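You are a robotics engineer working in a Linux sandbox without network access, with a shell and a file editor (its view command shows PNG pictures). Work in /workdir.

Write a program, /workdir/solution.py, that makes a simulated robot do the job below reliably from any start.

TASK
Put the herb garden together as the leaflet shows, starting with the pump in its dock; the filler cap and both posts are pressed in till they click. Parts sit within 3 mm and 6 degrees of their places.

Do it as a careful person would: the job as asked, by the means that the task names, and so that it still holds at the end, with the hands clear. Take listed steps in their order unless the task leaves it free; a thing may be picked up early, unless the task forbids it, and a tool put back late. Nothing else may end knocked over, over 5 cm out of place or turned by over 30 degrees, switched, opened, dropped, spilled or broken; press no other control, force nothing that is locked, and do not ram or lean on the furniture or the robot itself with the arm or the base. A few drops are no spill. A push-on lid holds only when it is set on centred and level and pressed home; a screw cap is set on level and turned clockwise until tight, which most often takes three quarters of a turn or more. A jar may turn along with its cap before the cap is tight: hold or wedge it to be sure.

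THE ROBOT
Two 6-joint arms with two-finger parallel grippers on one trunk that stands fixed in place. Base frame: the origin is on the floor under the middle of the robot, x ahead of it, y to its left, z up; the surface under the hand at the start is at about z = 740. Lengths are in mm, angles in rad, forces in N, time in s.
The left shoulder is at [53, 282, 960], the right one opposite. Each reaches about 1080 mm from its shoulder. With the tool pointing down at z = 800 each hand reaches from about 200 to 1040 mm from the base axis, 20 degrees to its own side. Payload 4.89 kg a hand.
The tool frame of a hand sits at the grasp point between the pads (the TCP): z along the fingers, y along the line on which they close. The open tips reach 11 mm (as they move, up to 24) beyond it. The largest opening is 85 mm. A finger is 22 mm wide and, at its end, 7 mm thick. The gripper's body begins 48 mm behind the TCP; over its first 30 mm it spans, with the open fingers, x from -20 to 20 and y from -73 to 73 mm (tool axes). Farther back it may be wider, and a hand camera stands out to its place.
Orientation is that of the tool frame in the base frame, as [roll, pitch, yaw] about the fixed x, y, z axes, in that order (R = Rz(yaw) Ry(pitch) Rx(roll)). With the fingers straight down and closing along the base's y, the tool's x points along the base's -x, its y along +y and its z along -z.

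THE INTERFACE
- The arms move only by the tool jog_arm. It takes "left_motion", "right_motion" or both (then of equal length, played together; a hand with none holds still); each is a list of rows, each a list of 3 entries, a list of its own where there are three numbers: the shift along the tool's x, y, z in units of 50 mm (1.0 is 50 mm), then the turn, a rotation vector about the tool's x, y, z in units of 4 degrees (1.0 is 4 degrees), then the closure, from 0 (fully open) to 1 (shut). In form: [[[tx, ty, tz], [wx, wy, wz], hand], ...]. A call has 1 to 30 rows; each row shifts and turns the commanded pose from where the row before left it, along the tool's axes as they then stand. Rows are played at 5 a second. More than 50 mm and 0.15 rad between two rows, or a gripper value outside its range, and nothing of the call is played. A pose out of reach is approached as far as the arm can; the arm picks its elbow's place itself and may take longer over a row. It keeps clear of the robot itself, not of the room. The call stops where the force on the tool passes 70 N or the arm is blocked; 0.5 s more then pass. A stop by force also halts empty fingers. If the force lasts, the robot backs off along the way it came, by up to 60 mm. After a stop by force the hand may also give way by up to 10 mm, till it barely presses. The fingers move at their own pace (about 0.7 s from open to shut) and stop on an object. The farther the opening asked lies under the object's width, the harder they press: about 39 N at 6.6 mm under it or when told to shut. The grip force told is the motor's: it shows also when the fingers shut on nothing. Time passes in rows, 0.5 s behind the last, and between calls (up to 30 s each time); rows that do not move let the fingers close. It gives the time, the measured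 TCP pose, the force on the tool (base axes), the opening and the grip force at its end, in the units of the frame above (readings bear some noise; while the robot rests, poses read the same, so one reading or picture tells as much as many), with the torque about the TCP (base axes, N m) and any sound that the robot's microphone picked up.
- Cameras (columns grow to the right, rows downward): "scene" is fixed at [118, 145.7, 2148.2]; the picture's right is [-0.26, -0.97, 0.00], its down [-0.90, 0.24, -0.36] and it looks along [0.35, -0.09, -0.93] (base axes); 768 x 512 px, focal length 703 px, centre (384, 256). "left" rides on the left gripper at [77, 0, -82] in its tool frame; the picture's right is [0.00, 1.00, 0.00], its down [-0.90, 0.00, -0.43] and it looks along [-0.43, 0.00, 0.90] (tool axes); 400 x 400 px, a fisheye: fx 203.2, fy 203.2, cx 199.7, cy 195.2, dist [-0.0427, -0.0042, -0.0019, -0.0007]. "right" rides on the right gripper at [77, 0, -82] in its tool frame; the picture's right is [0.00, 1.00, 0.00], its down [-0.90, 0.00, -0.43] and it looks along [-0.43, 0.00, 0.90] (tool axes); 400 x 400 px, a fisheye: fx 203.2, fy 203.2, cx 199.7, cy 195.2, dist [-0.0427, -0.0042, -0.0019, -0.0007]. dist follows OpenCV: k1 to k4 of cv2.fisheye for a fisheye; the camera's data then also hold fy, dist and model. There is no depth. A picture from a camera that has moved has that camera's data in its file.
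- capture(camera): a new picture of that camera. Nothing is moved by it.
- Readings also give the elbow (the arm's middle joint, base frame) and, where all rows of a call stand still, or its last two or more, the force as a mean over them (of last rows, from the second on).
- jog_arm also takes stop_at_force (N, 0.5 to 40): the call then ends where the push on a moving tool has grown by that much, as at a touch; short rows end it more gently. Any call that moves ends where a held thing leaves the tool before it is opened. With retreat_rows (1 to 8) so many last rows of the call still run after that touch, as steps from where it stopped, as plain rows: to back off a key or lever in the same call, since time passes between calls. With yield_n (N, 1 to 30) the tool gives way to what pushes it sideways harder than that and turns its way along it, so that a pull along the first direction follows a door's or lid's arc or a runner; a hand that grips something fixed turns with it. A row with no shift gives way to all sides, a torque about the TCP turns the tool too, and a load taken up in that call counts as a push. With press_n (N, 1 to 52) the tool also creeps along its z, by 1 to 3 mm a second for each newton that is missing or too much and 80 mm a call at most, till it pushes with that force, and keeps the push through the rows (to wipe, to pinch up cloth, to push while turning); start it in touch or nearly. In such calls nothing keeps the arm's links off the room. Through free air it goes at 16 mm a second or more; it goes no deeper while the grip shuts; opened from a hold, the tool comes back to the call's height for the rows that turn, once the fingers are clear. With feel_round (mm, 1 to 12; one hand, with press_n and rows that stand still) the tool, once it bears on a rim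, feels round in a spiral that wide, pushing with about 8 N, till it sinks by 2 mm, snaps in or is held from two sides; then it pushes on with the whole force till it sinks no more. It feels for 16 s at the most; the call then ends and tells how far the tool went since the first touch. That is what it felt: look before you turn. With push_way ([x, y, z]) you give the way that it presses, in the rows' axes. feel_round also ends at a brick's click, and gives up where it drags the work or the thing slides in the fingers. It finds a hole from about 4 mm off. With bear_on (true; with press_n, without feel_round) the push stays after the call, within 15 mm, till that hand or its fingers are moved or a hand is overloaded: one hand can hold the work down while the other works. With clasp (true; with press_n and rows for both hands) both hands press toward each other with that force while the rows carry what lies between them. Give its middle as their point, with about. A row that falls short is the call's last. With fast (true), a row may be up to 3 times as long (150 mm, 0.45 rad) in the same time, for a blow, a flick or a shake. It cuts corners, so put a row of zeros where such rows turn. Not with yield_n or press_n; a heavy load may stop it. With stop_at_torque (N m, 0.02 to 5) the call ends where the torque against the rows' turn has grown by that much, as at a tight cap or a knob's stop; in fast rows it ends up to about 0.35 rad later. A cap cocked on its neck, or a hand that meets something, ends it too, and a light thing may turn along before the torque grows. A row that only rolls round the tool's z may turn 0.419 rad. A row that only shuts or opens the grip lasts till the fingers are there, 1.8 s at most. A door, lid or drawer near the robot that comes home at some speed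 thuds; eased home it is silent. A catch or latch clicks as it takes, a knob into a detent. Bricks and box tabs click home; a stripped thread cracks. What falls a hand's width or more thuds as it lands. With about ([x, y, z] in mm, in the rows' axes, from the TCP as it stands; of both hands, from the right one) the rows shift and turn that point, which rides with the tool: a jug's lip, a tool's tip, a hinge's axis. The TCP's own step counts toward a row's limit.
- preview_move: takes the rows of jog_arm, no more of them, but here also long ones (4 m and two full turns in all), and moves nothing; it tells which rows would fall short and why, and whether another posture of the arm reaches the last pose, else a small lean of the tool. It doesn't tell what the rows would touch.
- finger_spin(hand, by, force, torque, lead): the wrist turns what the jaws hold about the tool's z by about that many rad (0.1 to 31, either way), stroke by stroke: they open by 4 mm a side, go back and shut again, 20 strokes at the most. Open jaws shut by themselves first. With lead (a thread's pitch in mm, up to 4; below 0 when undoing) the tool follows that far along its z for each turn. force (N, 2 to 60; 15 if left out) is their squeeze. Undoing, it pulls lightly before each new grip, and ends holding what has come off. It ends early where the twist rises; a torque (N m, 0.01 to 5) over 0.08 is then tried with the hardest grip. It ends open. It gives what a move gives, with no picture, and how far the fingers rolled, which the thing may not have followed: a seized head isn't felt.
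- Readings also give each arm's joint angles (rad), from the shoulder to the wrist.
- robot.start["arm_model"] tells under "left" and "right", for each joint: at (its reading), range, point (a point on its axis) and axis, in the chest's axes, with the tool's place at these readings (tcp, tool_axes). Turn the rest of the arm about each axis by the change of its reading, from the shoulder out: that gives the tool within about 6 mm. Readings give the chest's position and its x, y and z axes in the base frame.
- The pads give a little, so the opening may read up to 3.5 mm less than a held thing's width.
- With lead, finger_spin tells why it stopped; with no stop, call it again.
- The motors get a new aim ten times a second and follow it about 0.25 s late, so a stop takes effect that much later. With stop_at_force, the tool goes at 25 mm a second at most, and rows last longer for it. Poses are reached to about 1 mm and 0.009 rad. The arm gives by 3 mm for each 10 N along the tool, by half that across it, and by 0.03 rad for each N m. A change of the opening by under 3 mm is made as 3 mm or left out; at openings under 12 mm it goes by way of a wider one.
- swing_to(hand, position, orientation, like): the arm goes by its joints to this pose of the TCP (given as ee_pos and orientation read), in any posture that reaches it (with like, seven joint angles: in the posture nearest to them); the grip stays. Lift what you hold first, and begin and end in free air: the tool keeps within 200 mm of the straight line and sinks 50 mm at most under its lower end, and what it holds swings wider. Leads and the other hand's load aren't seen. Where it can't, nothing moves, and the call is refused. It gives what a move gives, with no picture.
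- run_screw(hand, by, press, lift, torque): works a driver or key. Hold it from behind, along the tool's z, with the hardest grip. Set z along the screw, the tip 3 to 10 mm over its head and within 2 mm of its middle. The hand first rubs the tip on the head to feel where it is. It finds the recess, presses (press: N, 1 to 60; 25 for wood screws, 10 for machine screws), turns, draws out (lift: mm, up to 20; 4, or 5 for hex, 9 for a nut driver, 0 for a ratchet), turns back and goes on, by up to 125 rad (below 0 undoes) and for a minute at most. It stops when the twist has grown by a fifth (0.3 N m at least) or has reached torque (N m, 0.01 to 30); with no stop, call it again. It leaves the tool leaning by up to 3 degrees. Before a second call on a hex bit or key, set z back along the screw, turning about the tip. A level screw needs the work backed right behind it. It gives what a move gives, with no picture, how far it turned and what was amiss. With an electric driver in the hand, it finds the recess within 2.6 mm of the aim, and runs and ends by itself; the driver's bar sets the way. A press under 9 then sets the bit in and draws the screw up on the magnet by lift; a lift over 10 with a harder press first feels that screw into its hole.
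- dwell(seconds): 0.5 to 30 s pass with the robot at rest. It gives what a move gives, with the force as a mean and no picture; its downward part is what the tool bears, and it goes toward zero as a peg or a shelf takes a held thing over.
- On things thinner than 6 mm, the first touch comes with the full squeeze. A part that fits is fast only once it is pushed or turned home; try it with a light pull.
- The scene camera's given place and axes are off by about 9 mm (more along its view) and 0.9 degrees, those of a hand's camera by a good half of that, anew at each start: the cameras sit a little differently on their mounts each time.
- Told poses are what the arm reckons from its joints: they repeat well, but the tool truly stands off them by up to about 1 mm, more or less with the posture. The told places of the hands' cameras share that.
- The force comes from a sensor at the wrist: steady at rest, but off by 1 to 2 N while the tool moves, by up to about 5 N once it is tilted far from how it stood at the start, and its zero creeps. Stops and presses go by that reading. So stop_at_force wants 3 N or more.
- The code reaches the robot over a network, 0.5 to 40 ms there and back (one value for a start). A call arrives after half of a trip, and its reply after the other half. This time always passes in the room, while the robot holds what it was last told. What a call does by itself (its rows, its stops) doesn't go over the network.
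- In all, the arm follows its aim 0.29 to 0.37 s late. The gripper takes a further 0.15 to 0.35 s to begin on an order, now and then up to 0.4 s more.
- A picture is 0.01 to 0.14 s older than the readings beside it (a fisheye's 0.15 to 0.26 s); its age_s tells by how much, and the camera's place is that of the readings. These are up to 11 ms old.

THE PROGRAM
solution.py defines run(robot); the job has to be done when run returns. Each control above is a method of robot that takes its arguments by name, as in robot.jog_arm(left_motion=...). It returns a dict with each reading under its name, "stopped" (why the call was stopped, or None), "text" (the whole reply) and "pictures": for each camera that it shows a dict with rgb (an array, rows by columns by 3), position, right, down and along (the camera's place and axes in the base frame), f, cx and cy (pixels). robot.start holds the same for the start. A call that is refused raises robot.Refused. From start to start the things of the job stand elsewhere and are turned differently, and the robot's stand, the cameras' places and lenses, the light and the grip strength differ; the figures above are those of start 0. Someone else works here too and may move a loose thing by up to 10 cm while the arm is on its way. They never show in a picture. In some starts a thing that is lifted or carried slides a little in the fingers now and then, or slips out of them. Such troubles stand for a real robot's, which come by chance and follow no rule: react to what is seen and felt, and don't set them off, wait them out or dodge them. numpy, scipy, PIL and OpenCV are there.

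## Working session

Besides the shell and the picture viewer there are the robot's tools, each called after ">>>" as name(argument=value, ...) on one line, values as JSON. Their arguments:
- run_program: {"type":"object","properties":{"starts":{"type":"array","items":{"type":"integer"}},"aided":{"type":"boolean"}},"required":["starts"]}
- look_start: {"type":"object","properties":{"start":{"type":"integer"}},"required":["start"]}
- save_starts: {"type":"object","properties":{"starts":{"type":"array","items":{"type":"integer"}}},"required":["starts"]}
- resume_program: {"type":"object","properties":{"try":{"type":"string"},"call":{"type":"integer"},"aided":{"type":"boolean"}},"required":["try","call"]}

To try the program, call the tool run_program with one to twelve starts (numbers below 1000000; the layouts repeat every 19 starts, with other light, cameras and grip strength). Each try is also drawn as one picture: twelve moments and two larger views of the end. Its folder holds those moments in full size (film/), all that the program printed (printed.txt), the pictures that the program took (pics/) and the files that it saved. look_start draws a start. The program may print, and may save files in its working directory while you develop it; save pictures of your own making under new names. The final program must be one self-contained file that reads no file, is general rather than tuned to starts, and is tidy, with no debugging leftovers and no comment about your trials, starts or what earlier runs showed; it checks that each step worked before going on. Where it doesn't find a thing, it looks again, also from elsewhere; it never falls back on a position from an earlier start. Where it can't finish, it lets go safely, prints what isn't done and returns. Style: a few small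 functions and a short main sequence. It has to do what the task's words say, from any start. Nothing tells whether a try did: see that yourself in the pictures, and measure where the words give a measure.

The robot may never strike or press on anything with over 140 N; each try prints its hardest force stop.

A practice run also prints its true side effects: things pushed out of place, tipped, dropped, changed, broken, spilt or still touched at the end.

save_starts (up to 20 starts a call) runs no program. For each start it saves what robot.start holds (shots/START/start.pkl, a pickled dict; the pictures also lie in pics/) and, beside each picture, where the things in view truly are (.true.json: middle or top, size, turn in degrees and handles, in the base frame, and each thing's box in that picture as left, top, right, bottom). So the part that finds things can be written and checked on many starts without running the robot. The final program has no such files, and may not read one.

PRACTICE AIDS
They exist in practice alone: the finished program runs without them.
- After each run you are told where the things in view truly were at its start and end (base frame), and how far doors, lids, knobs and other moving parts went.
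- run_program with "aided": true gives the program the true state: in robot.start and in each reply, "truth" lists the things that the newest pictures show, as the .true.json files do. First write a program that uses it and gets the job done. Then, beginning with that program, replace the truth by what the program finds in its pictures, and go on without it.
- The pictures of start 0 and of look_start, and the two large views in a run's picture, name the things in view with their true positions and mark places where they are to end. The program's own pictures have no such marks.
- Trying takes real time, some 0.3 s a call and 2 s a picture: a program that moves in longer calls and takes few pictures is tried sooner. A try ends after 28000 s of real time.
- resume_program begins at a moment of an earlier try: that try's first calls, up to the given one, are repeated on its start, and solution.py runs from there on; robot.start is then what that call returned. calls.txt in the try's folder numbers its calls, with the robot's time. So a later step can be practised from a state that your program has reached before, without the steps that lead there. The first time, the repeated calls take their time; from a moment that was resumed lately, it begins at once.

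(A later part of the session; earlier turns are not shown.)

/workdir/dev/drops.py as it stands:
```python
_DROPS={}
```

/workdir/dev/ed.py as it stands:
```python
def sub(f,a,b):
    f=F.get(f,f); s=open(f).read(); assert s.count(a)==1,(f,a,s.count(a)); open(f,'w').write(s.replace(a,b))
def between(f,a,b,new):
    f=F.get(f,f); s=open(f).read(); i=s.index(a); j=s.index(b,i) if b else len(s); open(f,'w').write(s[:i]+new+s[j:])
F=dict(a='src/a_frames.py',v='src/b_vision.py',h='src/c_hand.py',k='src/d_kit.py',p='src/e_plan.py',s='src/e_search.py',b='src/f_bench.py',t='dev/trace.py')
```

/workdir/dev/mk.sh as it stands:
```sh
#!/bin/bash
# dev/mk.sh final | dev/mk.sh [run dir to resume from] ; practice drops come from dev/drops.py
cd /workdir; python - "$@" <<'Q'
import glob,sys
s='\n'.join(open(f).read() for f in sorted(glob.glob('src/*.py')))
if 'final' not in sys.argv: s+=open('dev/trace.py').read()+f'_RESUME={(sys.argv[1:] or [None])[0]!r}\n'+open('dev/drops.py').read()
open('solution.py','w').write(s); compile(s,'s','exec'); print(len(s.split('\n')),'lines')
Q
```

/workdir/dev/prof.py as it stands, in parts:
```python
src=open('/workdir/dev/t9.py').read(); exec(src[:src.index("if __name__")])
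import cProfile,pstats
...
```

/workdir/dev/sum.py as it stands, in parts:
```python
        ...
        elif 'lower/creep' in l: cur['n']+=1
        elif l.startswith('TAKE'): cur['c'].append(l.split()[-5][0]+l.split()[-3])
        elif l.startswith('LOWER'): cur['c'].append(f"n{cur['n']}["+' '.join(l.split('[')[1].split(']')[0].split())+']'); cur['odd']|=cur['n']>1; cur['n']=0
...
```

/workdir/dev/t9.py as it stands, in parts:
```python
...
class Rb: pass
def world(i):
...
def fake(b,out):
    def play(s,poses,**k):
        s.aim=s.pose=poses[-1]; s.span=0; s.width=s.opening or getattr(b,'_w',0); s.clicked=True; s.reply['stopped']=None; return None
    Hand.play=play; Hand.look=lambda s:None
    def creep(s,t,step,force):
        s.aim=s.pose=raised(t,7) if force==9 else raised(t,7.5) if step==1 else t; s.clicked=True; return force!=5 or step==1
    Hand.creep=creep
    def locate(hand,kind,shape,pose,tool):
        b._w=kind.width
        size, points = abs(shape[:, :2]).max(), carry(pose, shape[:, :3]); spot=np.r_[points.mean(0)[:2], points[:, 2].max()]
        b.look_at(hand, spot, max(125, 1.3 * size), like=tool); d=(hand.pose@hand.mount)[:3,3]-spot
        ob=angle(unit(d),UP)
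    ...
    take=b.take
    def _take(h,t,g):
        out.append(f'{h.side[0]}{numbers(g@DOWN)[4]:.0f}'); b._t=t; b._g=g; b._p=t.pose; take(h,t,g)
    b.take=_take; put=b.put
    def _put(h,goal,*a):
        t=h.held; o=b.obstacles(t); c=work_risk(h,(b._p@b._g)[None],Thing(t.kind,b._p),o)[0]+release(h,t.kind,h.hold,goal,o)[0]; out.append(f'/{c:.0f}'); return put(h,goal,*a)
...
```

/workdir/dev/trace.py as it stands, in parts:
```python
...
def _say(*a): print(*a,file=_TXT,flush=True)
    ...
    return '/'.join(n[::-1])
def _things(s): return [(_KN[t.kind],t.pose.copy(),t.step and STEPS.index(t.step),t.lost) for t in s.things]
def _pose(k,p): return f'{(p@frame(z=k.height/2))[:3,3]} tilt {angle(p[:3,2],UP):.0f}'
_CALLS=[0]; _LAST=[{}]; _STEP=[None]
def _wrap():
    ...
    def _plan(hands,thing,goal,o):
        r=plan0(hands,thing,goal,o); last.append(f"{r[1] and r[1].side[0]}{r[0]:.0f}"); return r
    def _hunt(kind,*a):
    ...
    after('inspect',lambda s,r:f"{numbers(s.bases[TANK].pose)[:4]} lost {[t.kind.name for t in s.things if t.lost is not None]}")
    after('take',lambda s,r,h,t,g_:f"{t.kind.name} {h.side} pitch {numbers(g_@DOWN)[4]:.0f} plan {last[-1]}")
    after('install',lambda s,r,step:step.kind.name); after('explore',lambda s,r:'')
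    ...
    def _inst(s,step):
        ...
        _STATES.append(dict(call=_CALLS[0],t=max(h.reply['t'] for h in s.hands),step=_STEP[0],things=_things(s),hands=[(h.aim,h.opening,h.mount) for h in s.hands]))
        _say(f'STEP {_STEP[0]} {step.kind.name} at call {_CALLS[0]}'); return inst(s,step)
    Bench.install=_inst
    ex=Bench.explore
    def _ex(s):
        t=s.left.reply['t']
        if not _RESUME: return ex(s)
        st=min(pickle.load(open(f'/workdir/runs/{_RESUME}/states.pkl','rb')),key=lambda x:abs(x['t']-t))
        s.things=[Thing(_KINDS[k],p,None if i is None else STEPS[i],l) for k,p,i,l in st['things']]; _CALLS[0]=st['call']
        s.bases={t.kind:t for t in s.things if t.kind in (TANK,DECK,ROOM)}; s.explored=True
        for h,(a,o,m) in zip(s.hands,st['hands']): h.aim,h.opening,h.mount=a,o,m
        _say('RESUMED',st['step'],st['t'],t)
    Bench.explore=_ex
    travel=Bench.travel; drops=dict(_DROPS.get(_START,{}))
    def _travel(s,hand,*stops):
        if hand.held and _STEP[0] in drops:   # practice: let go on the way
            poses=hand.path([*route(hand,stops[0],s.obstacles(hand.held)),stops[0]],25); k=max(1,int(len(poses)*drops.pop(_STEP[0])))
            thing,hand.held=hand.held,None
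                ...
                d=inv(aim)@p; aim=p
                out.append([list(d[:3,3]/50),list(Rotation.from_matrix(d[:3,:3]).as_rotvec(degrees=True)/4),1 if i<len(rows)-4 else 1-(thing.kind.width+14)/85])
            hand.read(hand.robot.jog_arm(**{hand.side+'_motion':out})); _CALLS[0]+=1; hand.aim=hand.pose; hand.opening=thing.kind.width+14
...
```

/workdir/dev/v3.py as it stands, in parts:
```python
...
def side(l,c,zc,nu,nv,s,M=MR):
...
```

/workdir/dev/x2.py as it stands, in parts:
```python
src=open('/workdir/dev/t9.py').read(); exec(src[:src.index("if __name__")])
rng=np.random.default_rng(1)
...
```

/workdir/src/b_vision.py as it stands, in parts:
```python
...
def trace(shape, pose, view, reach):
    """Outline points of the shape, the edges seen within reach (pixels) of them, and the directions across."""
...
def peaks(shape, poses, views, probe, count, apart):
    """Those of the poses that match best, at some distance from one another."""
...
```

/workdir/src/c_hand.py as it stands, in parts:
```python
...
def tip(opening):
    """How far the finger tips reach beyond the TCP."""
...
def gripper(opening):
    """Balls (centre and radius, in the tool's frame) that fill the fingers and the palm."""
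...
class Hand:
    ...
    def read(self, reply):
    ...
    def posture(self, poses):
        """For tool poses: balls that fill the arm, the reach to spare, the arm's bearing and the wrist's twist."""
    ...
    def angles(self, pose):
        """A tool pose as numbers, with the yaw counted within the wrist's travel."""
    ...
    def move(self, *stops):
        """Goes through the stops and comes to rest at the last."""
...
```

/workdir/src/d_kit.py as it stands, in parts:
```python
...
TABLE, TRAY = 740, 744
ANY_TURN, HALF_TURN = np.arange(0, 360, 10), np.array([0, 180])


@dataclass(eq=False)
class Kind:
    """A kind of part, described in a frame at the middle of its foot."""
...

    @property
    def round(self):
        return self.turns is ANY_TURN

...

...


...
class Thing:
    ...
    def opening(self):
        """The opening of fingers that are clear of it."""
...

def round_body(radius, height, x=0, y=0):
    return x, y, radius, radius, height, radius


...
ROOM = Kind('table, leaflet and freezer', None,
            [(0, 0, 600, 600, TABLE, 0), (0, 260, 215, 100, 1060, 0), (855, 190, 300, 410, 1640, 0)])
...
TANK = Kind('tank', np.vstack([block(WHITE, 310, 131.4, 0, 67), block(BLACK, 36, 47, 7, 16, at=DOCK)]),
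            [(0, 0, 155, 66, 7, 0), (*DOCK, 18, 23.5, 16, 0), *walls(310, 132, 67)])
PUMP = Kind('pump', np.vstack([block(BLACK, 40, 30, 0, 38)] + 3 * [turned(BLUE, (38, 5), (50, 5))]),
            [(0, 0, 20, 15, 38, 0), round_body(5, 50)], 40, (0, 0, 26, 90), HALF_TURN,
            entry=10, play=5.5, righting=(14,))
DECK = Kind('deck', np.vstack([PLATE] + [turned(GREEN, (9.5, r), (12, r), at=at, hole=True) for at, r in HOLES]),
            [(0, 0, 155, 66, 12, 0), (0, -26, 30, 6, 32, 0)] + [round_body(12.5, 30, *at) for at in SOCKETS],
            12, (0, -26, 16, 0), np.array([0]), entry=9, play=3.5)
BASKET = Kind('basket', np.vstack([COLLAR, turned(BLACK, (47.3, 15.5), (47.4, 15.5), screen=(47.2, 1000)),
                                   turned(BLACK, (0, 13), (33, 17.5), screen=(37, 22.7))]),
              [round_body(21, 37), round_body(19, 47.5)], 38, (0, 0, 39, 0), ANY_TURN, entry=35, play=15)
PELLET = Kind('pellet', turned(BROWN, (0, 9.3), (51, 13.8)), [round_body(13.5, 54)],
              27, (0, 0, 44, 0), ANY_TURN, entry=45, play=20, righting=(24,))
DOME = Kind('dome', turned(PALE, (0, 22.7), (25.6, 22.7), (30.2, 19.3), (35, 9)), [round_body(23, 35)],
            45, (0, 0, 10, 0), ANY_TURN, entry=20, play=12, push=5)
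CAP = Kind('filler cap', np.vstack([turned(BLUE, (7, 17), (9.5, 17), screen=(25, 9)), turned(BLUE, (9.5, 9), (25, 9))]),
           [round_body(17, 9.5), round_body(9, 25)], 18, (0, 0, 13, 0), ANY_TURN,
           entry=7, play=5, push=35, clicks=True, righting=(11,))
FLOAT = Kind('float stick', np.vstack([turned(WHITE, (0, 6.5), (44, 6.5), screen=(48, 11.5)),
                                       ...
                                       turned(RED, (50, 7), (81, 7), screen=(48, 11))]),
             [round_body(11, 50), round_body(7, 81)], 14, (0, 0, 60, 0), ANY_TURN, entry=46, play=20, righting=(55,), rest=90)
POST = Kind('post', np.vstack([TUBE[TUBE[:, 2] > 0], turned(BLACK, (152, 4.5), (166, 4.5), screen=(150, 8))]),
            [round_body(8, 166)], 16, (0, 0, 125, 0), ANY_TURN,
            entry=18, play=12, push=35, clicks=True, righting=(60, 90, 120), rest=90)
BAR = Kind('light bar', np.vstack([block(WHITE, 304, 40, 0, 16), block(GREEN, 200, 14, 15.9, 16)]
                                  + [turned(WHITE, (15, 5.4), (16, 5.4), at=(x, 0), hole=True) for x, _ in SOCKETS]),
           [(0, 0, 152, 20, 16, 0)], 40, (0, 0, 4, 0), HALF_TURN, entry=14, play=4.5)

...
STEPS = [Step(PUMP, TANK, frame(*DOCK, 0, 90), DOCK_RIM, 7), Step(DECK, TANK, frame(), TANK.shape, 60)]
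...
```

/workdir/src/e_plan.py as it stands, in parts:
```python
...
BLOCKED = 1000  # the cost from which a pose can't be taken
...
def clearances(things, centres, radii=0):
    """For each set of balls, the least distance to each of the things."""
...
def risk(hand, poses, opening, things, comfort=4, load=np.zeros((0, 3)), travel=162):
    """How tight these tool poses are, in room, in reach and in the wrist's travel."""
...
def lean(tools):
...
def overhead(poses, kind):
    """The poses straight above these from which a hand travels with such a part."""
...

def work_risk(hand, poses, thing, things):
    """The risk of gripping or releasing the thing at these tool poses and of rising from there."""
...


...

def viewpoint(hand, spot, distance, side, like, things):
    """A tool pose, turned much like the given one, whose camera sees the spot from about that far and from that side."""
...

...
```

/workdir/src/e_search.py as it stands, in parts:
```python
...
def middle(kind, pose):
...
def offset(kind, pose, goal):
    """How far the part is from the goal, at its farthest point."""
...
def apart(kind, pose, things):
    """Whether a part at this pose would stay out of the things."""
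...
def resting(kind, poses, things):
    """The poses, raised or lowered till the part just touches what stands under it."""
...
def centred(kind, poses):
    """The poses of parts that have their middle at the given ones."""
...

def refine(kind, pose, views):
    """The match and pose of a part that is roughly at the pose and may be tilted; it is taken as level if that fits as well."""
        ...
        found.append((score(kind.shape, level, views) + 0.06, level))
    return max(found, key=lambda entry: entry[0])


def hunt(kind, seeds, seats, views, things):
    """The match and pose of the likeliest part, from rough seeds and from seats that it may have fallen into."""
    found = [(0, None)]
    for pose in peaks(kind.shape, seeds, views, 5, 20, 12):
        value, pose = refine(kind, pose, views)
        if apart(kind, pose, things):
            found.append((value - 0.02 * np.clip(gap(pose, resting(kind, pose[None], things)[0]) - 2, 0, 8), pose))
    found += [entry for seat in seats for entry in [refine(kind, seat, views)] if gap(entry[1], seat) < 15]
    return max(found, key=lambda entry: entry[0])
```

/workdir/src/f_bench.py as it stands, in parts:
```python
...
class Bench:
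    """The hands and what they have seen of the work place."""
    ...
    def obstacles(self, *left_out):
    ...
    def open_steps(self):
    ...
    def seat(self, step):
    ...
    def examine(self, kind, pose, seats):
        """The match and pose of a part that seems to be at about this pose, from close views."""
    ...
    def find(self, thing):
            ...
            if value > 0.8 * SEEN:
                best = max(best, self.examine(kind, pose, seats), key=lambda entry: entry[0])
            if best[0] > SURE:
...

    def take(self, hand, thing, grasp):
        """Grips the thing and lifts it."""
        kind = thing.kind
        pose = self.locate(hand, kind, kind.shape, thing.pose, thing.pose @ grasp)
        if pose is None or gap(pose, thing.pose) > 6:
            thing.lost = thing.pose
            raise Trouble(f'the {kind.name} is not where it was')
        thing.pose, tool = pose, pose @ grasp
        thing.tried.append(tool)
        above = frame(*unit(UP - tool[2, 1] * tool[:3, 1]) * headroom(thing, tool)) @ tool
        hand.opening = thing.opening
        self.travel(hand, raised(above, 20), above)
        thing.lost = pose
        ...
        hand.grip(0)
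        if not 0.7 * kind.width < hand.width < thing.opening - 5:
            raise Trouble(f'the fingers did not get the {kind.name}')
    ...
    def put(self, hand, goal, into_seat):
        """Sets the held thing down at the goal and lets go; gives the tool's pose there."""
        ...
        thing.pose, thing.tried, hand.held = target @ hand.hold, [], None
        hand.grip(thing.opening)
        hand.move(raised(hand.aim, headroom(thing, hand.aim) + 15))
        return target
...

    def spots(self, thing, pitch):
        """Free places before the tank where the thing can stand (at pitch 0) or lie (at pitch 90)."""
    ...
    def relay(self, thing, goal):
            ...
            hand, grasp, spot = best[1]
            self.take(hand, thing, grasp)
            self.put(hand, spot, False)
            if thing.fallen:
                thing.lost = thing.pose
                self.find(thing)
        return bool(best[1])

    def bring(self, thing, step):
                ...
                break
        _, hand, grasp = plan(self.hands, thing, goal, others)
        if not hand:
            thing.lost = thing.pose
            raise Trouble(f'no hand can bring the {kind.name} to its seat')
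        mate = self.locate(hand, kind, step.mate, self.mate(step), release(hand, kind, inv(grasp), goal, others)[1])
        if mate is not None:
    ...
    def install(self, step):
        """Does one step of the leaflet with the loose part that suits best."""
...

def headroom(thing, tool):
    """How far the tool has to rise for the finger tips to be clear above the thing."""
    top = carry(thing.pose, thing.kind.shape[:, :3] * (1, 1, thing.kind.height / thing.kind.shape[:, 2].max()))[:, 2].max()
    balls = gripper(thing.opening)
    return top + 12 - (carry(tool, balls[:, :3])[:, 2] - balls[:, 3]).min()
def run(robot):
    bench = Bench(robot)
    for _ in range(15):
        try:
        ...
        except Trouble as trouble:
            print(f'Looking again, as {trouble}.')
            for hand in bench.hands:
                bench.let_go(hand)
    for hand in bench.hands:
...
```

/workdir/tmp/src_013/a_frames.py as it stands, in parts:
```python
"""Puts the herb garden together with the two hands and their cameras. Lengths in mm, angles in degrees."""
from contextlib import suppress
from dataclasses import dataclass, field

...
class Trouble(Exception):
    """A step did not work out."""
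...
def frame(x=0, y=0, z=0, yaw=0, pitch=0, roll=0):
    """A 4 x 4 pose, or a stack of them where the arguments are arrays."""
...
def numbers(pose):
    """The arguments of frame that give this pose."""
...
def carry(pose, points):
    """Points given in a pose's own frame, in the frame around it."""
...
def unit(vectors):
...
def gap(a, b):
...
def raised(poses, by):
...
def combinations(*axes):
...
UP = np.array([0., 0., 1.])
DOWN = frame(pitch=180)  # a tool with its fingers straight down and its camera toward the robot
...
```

```bash
cd /workdir && rm -rf tmp/src_015 && cp -r src tmp/src_015 && python - <<'Q'
exec(open('dev/ed.py').read())
sub('a','from contextlib import suppress\n','from collections import Counter\nfrom contextlib import suppress\n')
between('k','@dataclass(eq=False)\nclass Kind','    @property\n    def round','''UPRIGHT, LYING, INVERTED = frame(pitch=[0, 90, 180])


@dataclass(eq=False)
class Grip:
    """Where a part can be held."""
    tips: float                 # the height of the finger tips on it
    width: float                # between the fingers
    yaws: tuple = tuple(ANY_TURN)
    y: float = 0


@dataclass(eq=False)
class Kind:
    """A kind of part, described in a frame at the middle of its foot."""
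    name: str
    shape: np.ndarray           # what the cameras look for
    bodies: list                # what the hands keep clear of: x, y, half length, half width, height, corner radius
    grip: Grip = None
    turns: np.ndarray = None    # the turns that leave the part as it was
    entry: float = 0            # how deep it goes into its seat
    play: float = 0             # a touch up to this far above the seat means that it went in
    push: float = 0             # the force, in N, with which it is pushed home
    clicks: bool = False
    righting: list = ()         # other grips, for when it has fallen over
    rests: list = (UPRIGHT,)    # how it can be put down on the table, the best way first
    holders: list = ()          # where parts may stand in it

''')
sub('k','HALF_TURN = np.arange(0, 360, 10), np.array([0, 180])\n\n\nUPRIGHT','HALF_TURN = np.arange(0, 360, 10), np.array([0, 180])\nUPRIGHT')
between('k','    @property\n    def opening','def round_body','''    def opening(self, grip=None):
        """The opening of fingers that are clear of it."""
        return 10 + (2 * self.kind.size if self.fallen and self.kind.round else (grip or self.kind.grip).width)


''')
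sub('k','''40, (0, 0, 26, 90), HALF_TURN,
            entry=10, play=5.5, righting=(14,))''','''Grip(26, 40, (90, 270)), HALF_TURN, entry=10, play=5.5,
            righting=[Grip(14, 40, (90, 270)), Grip(14, 30, (0, 180)), Grip(39.5, 10)], rests=[UPRIGHT, LYING, LYING @ frame(yaw=90)])''')
sub('k','12, (0, -26, 16, 0), np.array([0])','Grip(16, 12, (0, 180), y=-26), np.array([0])')
sub('k','38, (0, 0, 39, 0), ANY_TURN, entry=35, play=15)','Grip(39, 38), ANY_TURN, entry=35, play=15, rests=ANY_WAY)')
sub('k','27, (0, 0, 44, 0), ANY_TURN, entry=45, play=20, righting=(24,))','Grip(44, 27), ANY_TURN, entry=45, play=20, righting=[Grip(24, 27)], rests=ANY_WAY)')
sub('k','45, (0, 0, 10, 0), ANY_TURN, entry=20, play=12, push=5)','Grip(10, 45), ANY_TURN, entry=20, play=12, push=5, rests=ANY_WAY)')
sub('k','18, (0, 0, 13, 0), ANY_TURN,','Grip(13, 18), ANY_TURN,')
sub('k','righting=(11,))','righting=[Grip(11, 18)], rests=ANY_WAY)')
sub('k','14, (0, 0, 60, 0), ANY_TURN, entry=46, play=20, righting=(55,), rest=90)','Grip(60, 14), ANY_TURN,\n             entry=46, play=20, righting=[Grip(55, 14)], rests=[LYING])')
sub('k','16, (0, 0, 125, 0), ANY_TURN,','Grip(125, 16), ANY_TURN,')
sub('k','righting=(60, 90, 120), rest=90)','righting=[Grip(tips, 16) for tips in (60, 90, 120)], rests=[LYING])')
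sub('k','40, (0, 0, 4, 0), HALF_TURN','Grip(4, 40, (0, 180)), HALF_TURN')
sub('k','UPRIGHT, LYING, INVERTED = frame(pitch=[0, 90, 180])','ANY_WAY = UPRIGHT, LYING, INVERTED = frame(pitch=[0, 90, 180])')
between('p','def work_risk','def viewpoint','''def work_risk(hand, poses, thing, opening, things):
    """The risk of gripping or releasing the thing at these tool poses and of rising from there."""
    return (risk(hand, poses, opening, things + [thing]) + risk(hand, overhead(poses, thing.kind), opening, things)
            + lean(poses) / 5)


def grasps(thing, goal):
    """Sets of tool poses, in the thing's frame, that grip it from above both where it is and at the goal.

    Those of a set differ only by a turn about the thing. Each set comes with its grip and the tool's least lean at the goal."""
    kind = thing.kind
    fallen = thing.fallen or Thing(kind, goal).fallen
    for pitch in sorted(range(-170, 181, 10), key=abs):
        cos, sin = np.cos(np.radians(pitch)), np.sin(np.radians(pitch))
        corner = 11 * (abs(cos) + abs(sin))
        for grip in fallen and kind.righting or [kind.grip]:
            outward = fallen * np.sign(sin.round(2)) * max(corner + 2 - grip.width / 2, 0)
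            height = grip.tips + corner if cos > -0.1 else 0.68 * kind.height - corner
            options = frame(0, grip.y, height, grip.yaws) @ frame(outward, pitch=pitch) @ DOWN @ frame(z=11 - tip(grip.width))
            least, options = lean(goal @ options).min(), options[lean(thing.pose @ options) < 65]
            if len(options) and least < 72:
                yield options, grip, least


def release(hand, kind, hold, goal, others):
    """The cost and the best tool pose in which a part, held like this, is at the goal."""
    tools, placed = goal @ frame(yaw=kind.turns) @ inv(hold), Thing(kind, goal)
    costs = work_risk(hand, tools, placed, placed.opening(), others)
    return costs.min(), tools[costs.argmin()]


@dataclass
class Way:
    """How a thing is to be taken."""
    cost: float = BLOCKED
    hand: Hand = None
    grip: Grip = None
    grasp: np.ndarray = None  # the tool's pose in the thing's frame


def plan(hands, thing, goal, others):
    """The best way to bring the thing to the goal; it has no hand where there is none."""
    best = Way()
    for options, grip, least in grasps(thing, goal):
        tools = thing.pose @ options
        repeats = sum(10 * np.exp(-2 * norm(tools[:, :3, :3] - tool[:3, :3], axis=(1, 2))) for tool in thing.tried)
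        for hand in hands:
            crossing = 12 * (hand.out * thing.pose[1, 3] < hand.out * goal[1, 3] - 50)
            if crossing + (least + lean(tools).min()) / 5 > best.cost:
                continue
            costs = crossing + repeats + work_risk(hand, tools, thing, thing.opening(grip), others)
            for i in costs.argsort()[:1 if thing.kind.round else 4]:
                if costs[i] < best.cost:
                    cost = costs[i] + release(hand, thing.kind, inv(options[i]), goal, others)[0]
                    best = min(best, Way(cost, hand, grip, options[i]), key=lambda way: way.cost)
    return best


''')
between('s','def hunt(',None,'''def hunt(kind, seeds, seats, views, things):
    """The match and pose of the likeliest part, from rough seeds and from seats that it may have fallen into."""
    def rated(poses):
        return [(value - 0.02 * np.clip(gap(pose, resting(kind, pose[None], things)[0]) - 2, 0, 8), pose)
                for value, pose in (refine(kind, pose, views) for pose in poses) if apart(kind, pose, things)]

    found = rated(peaks(kind.shape, seeds, views, 5, 20, 12))
    if found and not kind.round:
        found += rated(likeliest(found)[1] @ frame(yaw=range(0, 180, 30)))
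    found += [entry for seat in seats for entry in [refine(kind, seat, views)] if gap(entry[1], seat) < 15]
    return likeliest([(0, None), *found])
''')
sub('s','def refine(','''def likeliest(found):
    return max(found, key=lambda entry: entry[0])


def refine(''')
sub('s','''level))
    return max(found, key=lambda entry: entry[0])''','''level))
    return likeliest(found)''')
sub('b','best = max(best, self.examine(kind, pose, seats), key=lambda entry: entry[0])','best = likeliest([best, self.examine(kind, pose, seats)])')
sub('b','''    def take(self, hand, thing, grasp):
        """Grips the thing and lifts it."""
        kind = thing.kind
''','''    def take(self, thing, way):
        """Grips the thing and lifts it."""
        kind, hand, grasp = thing.kind, way.hand, way.grasp
''')
sub('b','''        above = frame(*unit(UP - tool[2, 1] * tool[:3, 1]) * headroom(thing, tool)) @ tool
        hand.opening = thing.opening
''','''        hand.opening = opening = thing.opening(way.grip)
        above = frame(*unit(UP - tool[2, 1] * tool[:3, 1]) * headroom(thing, tool, opening)) @ tool
''')
sub('b','0.7 * kind.width < hand.width < thing.opening - 5','0.7 * way.grip.width < hand.width < opening - 5')
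sub('b','''        hand.grip(thing.opening)
        hand.move(raised(hand.aim, headroom(thing, hand.aim) + 15))''','''        hand.grip(thing.opening())
        hand.move(raised(hand.aim, headroom(thing, hand.aim, hand.opening) + 15))''')
sub('b','''        kind = thing.kind
        _, hand, grasp = plan(self.hands, thing, goal, self.obstacles(thing))
        if hand:
            tool = thing.pose @ grasp
''','''        way = plan(self.hands, thing, goal, self.obstacles(thing))
        kind, hand = thing.kind, way.hand
        if hand:
            tool = thing.pose @ way.grasp
''')
between('b','    def spots(','            if thing.fallen:\n                thing.lost','''    def spots(self, thing, rest):
        """Free places before the tank where the thing can rest like this."""
        kind, others = thing.kind, self.obstacles(thing)
        x, yaw = combinations((0, -70, 70), (0, 90, 180, 270) if abs(rest[2, 2]) < 0.5 else (0,) if kind.round else (0, 90))
        poses = resting(kind, centred(kind, self.bases[ROOM].pose @ frame(x, -150, TABLE, yaw) @ rest), [])
        return [pose for pose in poses
                if clearances(others, carry(raised(pose, 3), kind.shape[:, :3])).min() > 2 and offset(kind, thing.pose, pose) > 10]

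    def relay(self, thing, goal):
        """Moves the thing to a free spot where that makes the way to the goal easier, and tells whether it did."""
        kind, others = thing.kind, self.obstacles(thing)
        least, best, stations = plan(self.hands, thing, goal, others).cost - 10, None, [(0, goal)]
        for rest in kind.rests[:None if thing.fallen else 1]:
            if least < (80 if best else 40):
                break
            onwards = [(min(np.hypot(later, plan(self.hands, Thing(kind, spot), pose, others).cost) for later, pose in stations), spot)
                       for spot in self.spots(thing, rest)]
            onwards.sort(key=lambda entry: entry[0])
            stations += onwards[:1]
            for onward, spot in onwards:
                way = plan(self.hands, thing, spot, others) if onward < least else Way()
                if np.hypot(way.cost, onward) < least:
                    least, best = np.hypot(way.cost, onward), (way, spot)
        if best:
            way, spot = best
            self.take(thing, way)
            self.put(way.hand, spot, False)
''')
sub('b','return bool(best[1])','return bool(best)')
sub('b','''        _, hand, grasp = plan(self.hands, thing, goal, others)
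        if not hand:''','''        way = plan(self.hands, thing, goal, others)
        hand = way.hand
        if not hand:''')
sub('b','release(hand, kind, inv(grasp), goal, others)[1])','release(hand, kind, inv(way.grasp), goal, others)[1])')
sub('b','''        self.take(hand, thing, grasp)
        tool =''','''        self.take(thing, way)
        tool =''')
sub('b','def headroom(thing, tool):','def headroom(thing, tool, opening):')
sub('b','balls = gripper(thing.opening)','balls = gripper(opening)')
sub('b','''    bench = Bench(robot)
    for _ in range(15):''','''    bench, setbacks = Bench(robot), Counter()
    while setbacks[len(bench.open_steps())] < 8:''')
sub('b','''as {trouble}.')
''','''as {trouble}.')
            setbacks[len(bench.open_steps())] += 1
''')
# trace
sub('t',"""last.append(f"{r[1] and r[1].side[0]}{r[0]:.0f}")""","""last.append(f"{r.hand and r.hand.side[0]}{r.cost:.0f}")""")
sub('t',"""lambda s,r,h,t,g_:f"{t.kind.name} {h.side} pitch {numbers(g_@DOWN)[4]:.0f} plan {last[-1]}")""","""lambda s,r,t,w:f"{t.kind.name} w{w.grip.width} {w.hand.side} pitch {np.degrees(np.arccos(np.clip(-w.grasp[2,2],-1,1))):.0f} plan {w.cost:.0f}")""")
s=open('dev/trace.py').read()
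s=s.replace('STEPS.index','_ALL.index').replace('STEPS[i]','_ALL[i]').replace('_CALLS=[0]','_ALL=list(STEPS); _CALLS=[0]').replace('thing.kind.width+14','hand.span+12')
s=s.replace("""        if hand.held and _STEP[0] in drops:   # practice: let go on the way
""","""        if hand.held and drops.get(_STEP[0],0)<0:   # practice: let go during the lift
            hand.move(raised(hand.held.tried[-1],-drops.pop(_STEP[0]))); thing,hand.held=hand.held,None; hand.grip(hand.span+12)
            thing.lost=hand.pose@hand.hold; raise Trouble(f'the {thing.kind.name} was let go for practice')
        if hand.held and _STEP[0] in drops:   # practice: let go on the way
""")
s=s.replace("""        _say(f'STEP {_STEP[0]} {step.kind.name} at call {_CALLS[0]}'); return inst(s,step)""","""        _say(f'STEP {_STEP[0]} {step.kind.name} at call {_CALLS[0]}'); return inst(s,step)
    stock=Bench.take_stock; tries=Counter()
    def _stock(s):   # practice: give a hopeless part up and go on with the rest
        tries[_STEP[0]]+=1
        if _START in _DROPS and _STEP[0] is not None and tries[_STEP[0]]>4 and _ALL[_STEP[0]] in s.open_steps() and _STEP[0]!=1:
            i=_STEP[0]; gone=[i]+([j for j in(i+4,i+8) if j<14] if 2<=i<10 else [18] if i in(16,17) else [])
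            _say('TROUBLE SKIPPED',gone)
            for j in gone:
                if _ALL[j] in STEPS: STEPS.remove(_ALL[j])
            for t in s.things:
                if t.lost is not None or t.fallen:
                    import copy; k=copy.copy(t.kind); _KN[k]=_KN[t.kind]; t.kind,t.lost=k,None
        return stock(s)
    Bench.take_stock=_stock""")
open('dev/trace.py','w').write(s)
s=open('dev/t9.py').read()
s=s.replace("        b._w=kind.width\n","")
s=s.replace("""    def _take(h,t,g):
        out.append(f'{h.side[0]}{numbers(g@DOWN)[4]:.0f}'); b._t=t; b._g=g; b._p=t.pose; take(h,t,g)""","""    def _take(t,w):
        out.append(f"{w.hand.side[0]}{np.degrees(np.arccos(np.clip(-w.grasp[2,2],-1,1))):.0f}{'' if w.grip is t.kind.grip else 'w%d'%w.grip.width}/{w.cost:.0f} "); b._w=w.grip.width; take(t,w)""")
s=s[:s.index("    b.take=_take")]+"    b.take=_take\n"+s[s.index("if __name__"):]
open('dev/t9.py','w').write(s)
s=open('dev/sum.py').read().replace("l.split()[-5][0]+l.split()[-3]","l.split()[-5][0]+l.split()[-3]+l.split()[-6]+'/'+l.split()[-1]"); open('dev/sum.py','w').write(s)
Q
export OMP_NUM_THREADS=1; python dev/t9.py 12 & python dev/x2.py 12; wait
```

```text
12 pump 90 [774. 134. 771.] (9°205)l50w10/48  2
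12 845,-114:  pu:l0/14 r0/38  de:l30/31  ba:r10/23  ba:r10/22  ba:r0/21  ba:r10/22  pe:r10/30  pe:r10/29  pe:r10/29  pe:r10/28  do:r10/27  do:r20/32  do:r20/36  do:r10/27  fi:l30/32  fl:l10/17  po:(41°205)l60/42  po:l20/22  li:l20/40 r20/32  12
12 pump 90 [861. 239. 764.] l80w10/52 !!the left hand has no free way 17
12 basket 75 [ 699. -337.  762.] r100/27 r30/32  8
12 basket 180 [ 726. -381.  768.] r160/30 r40/32  7
12 pellet 85 [ 822. -357.  756.] r70w27/43 r10/30  2
12 pellet 180 [ 823. -476.  768.] r160w27/47 r50w27/39 r10/30  9
12 dome 90 [ 751. -506.  765.] r100/23 r30/39  8
12 dome 180 [ 851. -460.  770.] r160/36 r30/39  7
12 filler cap 116 [835. 194. 758.] l110w18/21 r30w18/32  7
12 filler cap 180 [836. 185. 756.] l140w18/34 r30w18/33  8
12 float stick 84 [702.  88. 759.] l70w14/28  0
12 post 90 [706. 130. 752.] (41°205)l60w16/45  1
```

```bash
cd /workdir && cat > dev/x3.py <<'Q'
# x3.py STEP TILT N layouts... : offline recovery of a part fallen anywhere near its way; counts the failures
src=open('/workdir/dev/t9.py').read(); exec(src[:src.index("if __name__")])
si,tilt,n=map(int,sys.argv[1:4]); bad=0; tot=0
route0=route
def route(hand,target,things):
    try: return route0(hand,target,things)
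    except Trouble:
        for p in (hand.aim,target): print('   route',hand.side,bool(hand.held),hand.angles(p).round(),[x.round() for x in hand.posture(p[None])[1:]],risk(hand,p[None],max(hand.width,hand.opening),things,10,travel=178).round())
        raise
for i in map(int,sys.argv[4:]):
  for k in range(n):
        rng=np.random.default_rng(i*1000+k+si*77)
        b=world(i); out=[]; fake(b,out); t0=time.time(); step=STEPS[si]; kind=step.kind
        for s in STEPS[:si]:
            c=[t for t in b.things if t.kind is s.kind and not t.step]
            if c: c[0].pose=b.seat(s); c[0].step=s
        c=[t for t in b.things if t.kind is kind and not t.step]
        if not c: continue
        t=c[rng.integers(len(c))]; goal=b.seat(step); others=b.obstacles(t)
        for _ in range(2000):
            f=rng.uniform(-.3,1.1).clip(0,1); xy=t.pose[:2,3]*(1-f)+goal[:2,3]*f+rng.normal(size=2)*35
            toward=rng.choice(kind.turns if kind.round else [0,90])
            p=resting(kind,centred(kind,frame(*xy,740,rng.uniform(0,360),tilt)@frame(yaw=toward))[None],others)[0]
            low=carry(p,kind.shape[:,:3])[:,2].min()
            under=resting(kind,(frame(*middle(kind,p))@frame(z=0))[None],[o for o in others if not o.kind.round])
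            if min(abs(low-z) for z in (740,744,747,756,812))<1.5 and clearances(others,middle(kind,p)[None]-(0,0,middle(kind,p)[2]-low)).min()<1 or low<741: break
        t.pose=p; tot+=1
        try: b.install(step)
        except Trouble as e:
            bad+=1; print(i,k,kind.name,tilt,'rel tank',(middle(kind,p)-b.bases[TANK].pose[:3,3]).round(),'axis',p[:3,2].round(1),''.join(out),'!!',e,round(time.time()-t0),flush=True)
print(kind.name,tilt,'bad',bad,'of',tot)
Q
export OMP_NUM_THREADS=1; (timeout 550 python dev/x3.py 0 90 8 0 2 12 1 > tmp/a.txt) & (timeout 550 python dev/x3.py 16 90 5 0 2 12 1;timeout 200 python dev/x3.py 15 86 5 0 2 12 1) > tmp/b.txt; wait; cat tmp/a.txt tmp/b.txt
```

```text
Traceback (most recent call last):
  File "/workdir/dev/x3.py", line 21, in <module>
    f=rng.uniform(-.3,1.1).clip(0,1); xy=t.pose[:2,3]*(1-f)+goal[:2,3]*f+rng.normal(size=2)*35
      ^^^^^^^^^^^^^^^^^^^^^^^^^
AttributeError: 'float' object has no attribute 'clip'
Traceback (most recent call last):
  File "/workdir/dev/x3.py", line 21, in <module>
    f=rng.uniform(-.3,1.1).clip(0,1); xy=t.pose[:2,3]*(1-f)+goal[:2,3]*f+rng.normal(size=2)*35
      ^^^^^^^^^^^^^^^^^^^^^^^^^
AttributeError: 'float' object has no attribute 'clip'
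Traceback (most recent call last):
  File "/workdir/dev/x3.py", line 21, in <module>
    f=rng.uniform(-.3,1.1).clip(0,1); xy=t.pose[:2,3]*(1-f)+goal[:2,3]*f+rng.normal(size=2)*35
      ^^^^^^^^^^^^^^^^^^^^^^^^^
AttributeError: 'float' object has no attribute 'clip'
```

```bash
cd /workdir && sed -i 's/f=rng.uniform(-.3,1.1).clip(0,1)/f=np.clip(rng.uniform(-.3,1.1),0,1)/' dev/x3.py
export OMP_NUM_THREADS=1; (timeout 550 python dev/x3.py 0 90 8 0 2 12 1 > tmp/a.txt) & (timeout 350 python dev/x3.py 16 90 5 0 2 12 1;timeout 200 python dev/x3.py 15 86 5 0 2 12 1) > tmp/b.txt; wait; cat tmp/a.txt tmp/b.txt
```

```text
   route left False [754. -52. 809.  -3.  10.  -0.] [array([43.]), array([-24.]), array([20.])] [3.]
   route left False [705. -13. 832.  -3.  34. -37.] [array([96.]), array([-12.]), array([9.])] [1340.]
0 5 pump 90 rel tank [-67. -40.  22.] axis [0.9 0.3 0. ] l50w10/37  !! the left hand has no free way 4
2 2 pump 90 rel tank [-42. -92.  12.] axis [-0.4 -0.9  0. ]  !! no hand can bring the pump to its seat 34
2 3 pump 90 rel tank [-59.  43.  15.] axis [0.3 0.9 0. ]  !! no hand can bring the pump to its seat 36
2 6 pump 90 rel tank [ -34. -141.   27.] axis [-0.3  1.   0. ]  !! no hand can bring the pump to its seat 30
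12 0 pump 90 rel tank [  -0. -117.   31.] axis [1.  0.2 0. ]  !! no hand can bring the pump to its seat 32
1 7 pump 90 rel tank [-40. -52.  27.] axis [-0.6  0.8  0. ]  !! no hand can bring the pump to its seat 33
pump 90 bad 6 of 32
0 2 post 90 rel tank [110. 229.  12.] axis [-0.5 -0.8  0. ]  !! no hand can bring the post to its seat 13
2 2 post 90 rel tank [-32.  42.  80.] axis [0.2 1.  0. ]  !! no hand can bring the post to its seat 13
12 0 post 90 rel tank [ 32. 154.  80.] axis [ 0.4 -0.9  0. ]  !! no hand can bring the post to its seat 12
12 3 post 90 rel tank [ 58. 338.  12.] axis [1.  0.1 0. ]  !! no hand can bring the post to its seat 12
1 4 post 90 rel tank [ 11. 186.   8.] axis [-1.   0.1  0. ]  !! no hand can bring the post to its seat 13
post 90 bad 5 of 20
0 1 float stick 86 rel tank [-44. 214.  14.] axis [-0.2 -1.   0.1]  !! no hand can bring the float stick to its seat 0
1 4 float stick 86 rel tank [ 16. 367.  14.] axis [-1.  -0.   0.1]  !! no hand can bring the float stick to its seat 5
float stick 86 bad 2 of 20
```

```bash
cd /workdir && cat > dev/mkdrops.py <<'Q'
import sys,random
# mkdrops.py [only=0,14] start... : random practice drops
only=[a for a in sys.argv[1:] if a.startswith('only=')]; D={}
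for s in (int(a) for a in sys.argv[1:] if a.isdigit()):
    r=random.Random(s)
    steps=[int(x) for x in only[0][5:].split(',')] if only else [0,r.randint(2,5),r.randint(6,9),r.randint(10,13),14,15,r.randint(16,17)]+[1]*(r.random()<.3)+[18]*(r.random()<.4)
    D[s]={i:(-r.randint(25,130) if r.random()<.35 else round(r.uniform(.05,1),2)) for i in steps}
open('/workdir/dev/drops.py','w').write(f'_DROPS={D}\n'); print(D)
Q
python dev/mkdrops.py 38 41 42 46 48 53 && dev/mk.sh
```

```text
{38: {0: -110, 5: -69, 9: -115, 10: -118, 14: -122, 15: 0.26, 16: 0.55}, 41: {0: 0.32, 5: -118, 8: 0.06, 11: -27, 14: 0.2, 15: -117, 16: -57, 18: 0.64}, 42: {0: 0.9, 2: -79, 6: -36, 12: -89, 14: 0.58, 15: 0.72, 16: 0.48, 1: -25}, 46: {0: 0.81, 2: -125, 9: -130, 10: -28, 14: -62, 15: 0.97, 16: 0.14, 18: 0.5}, 48: {0: -128, 4: 0.15, 7: 0.26, 12: 0.86, 14: -52, 15: -79, 16: -88}, 53: {0: 0.08, 3: -69, 9: 0.3, 13: 0.21, 14: 0.47, 15: -42, 17: 0.78}}
1229 lines
```

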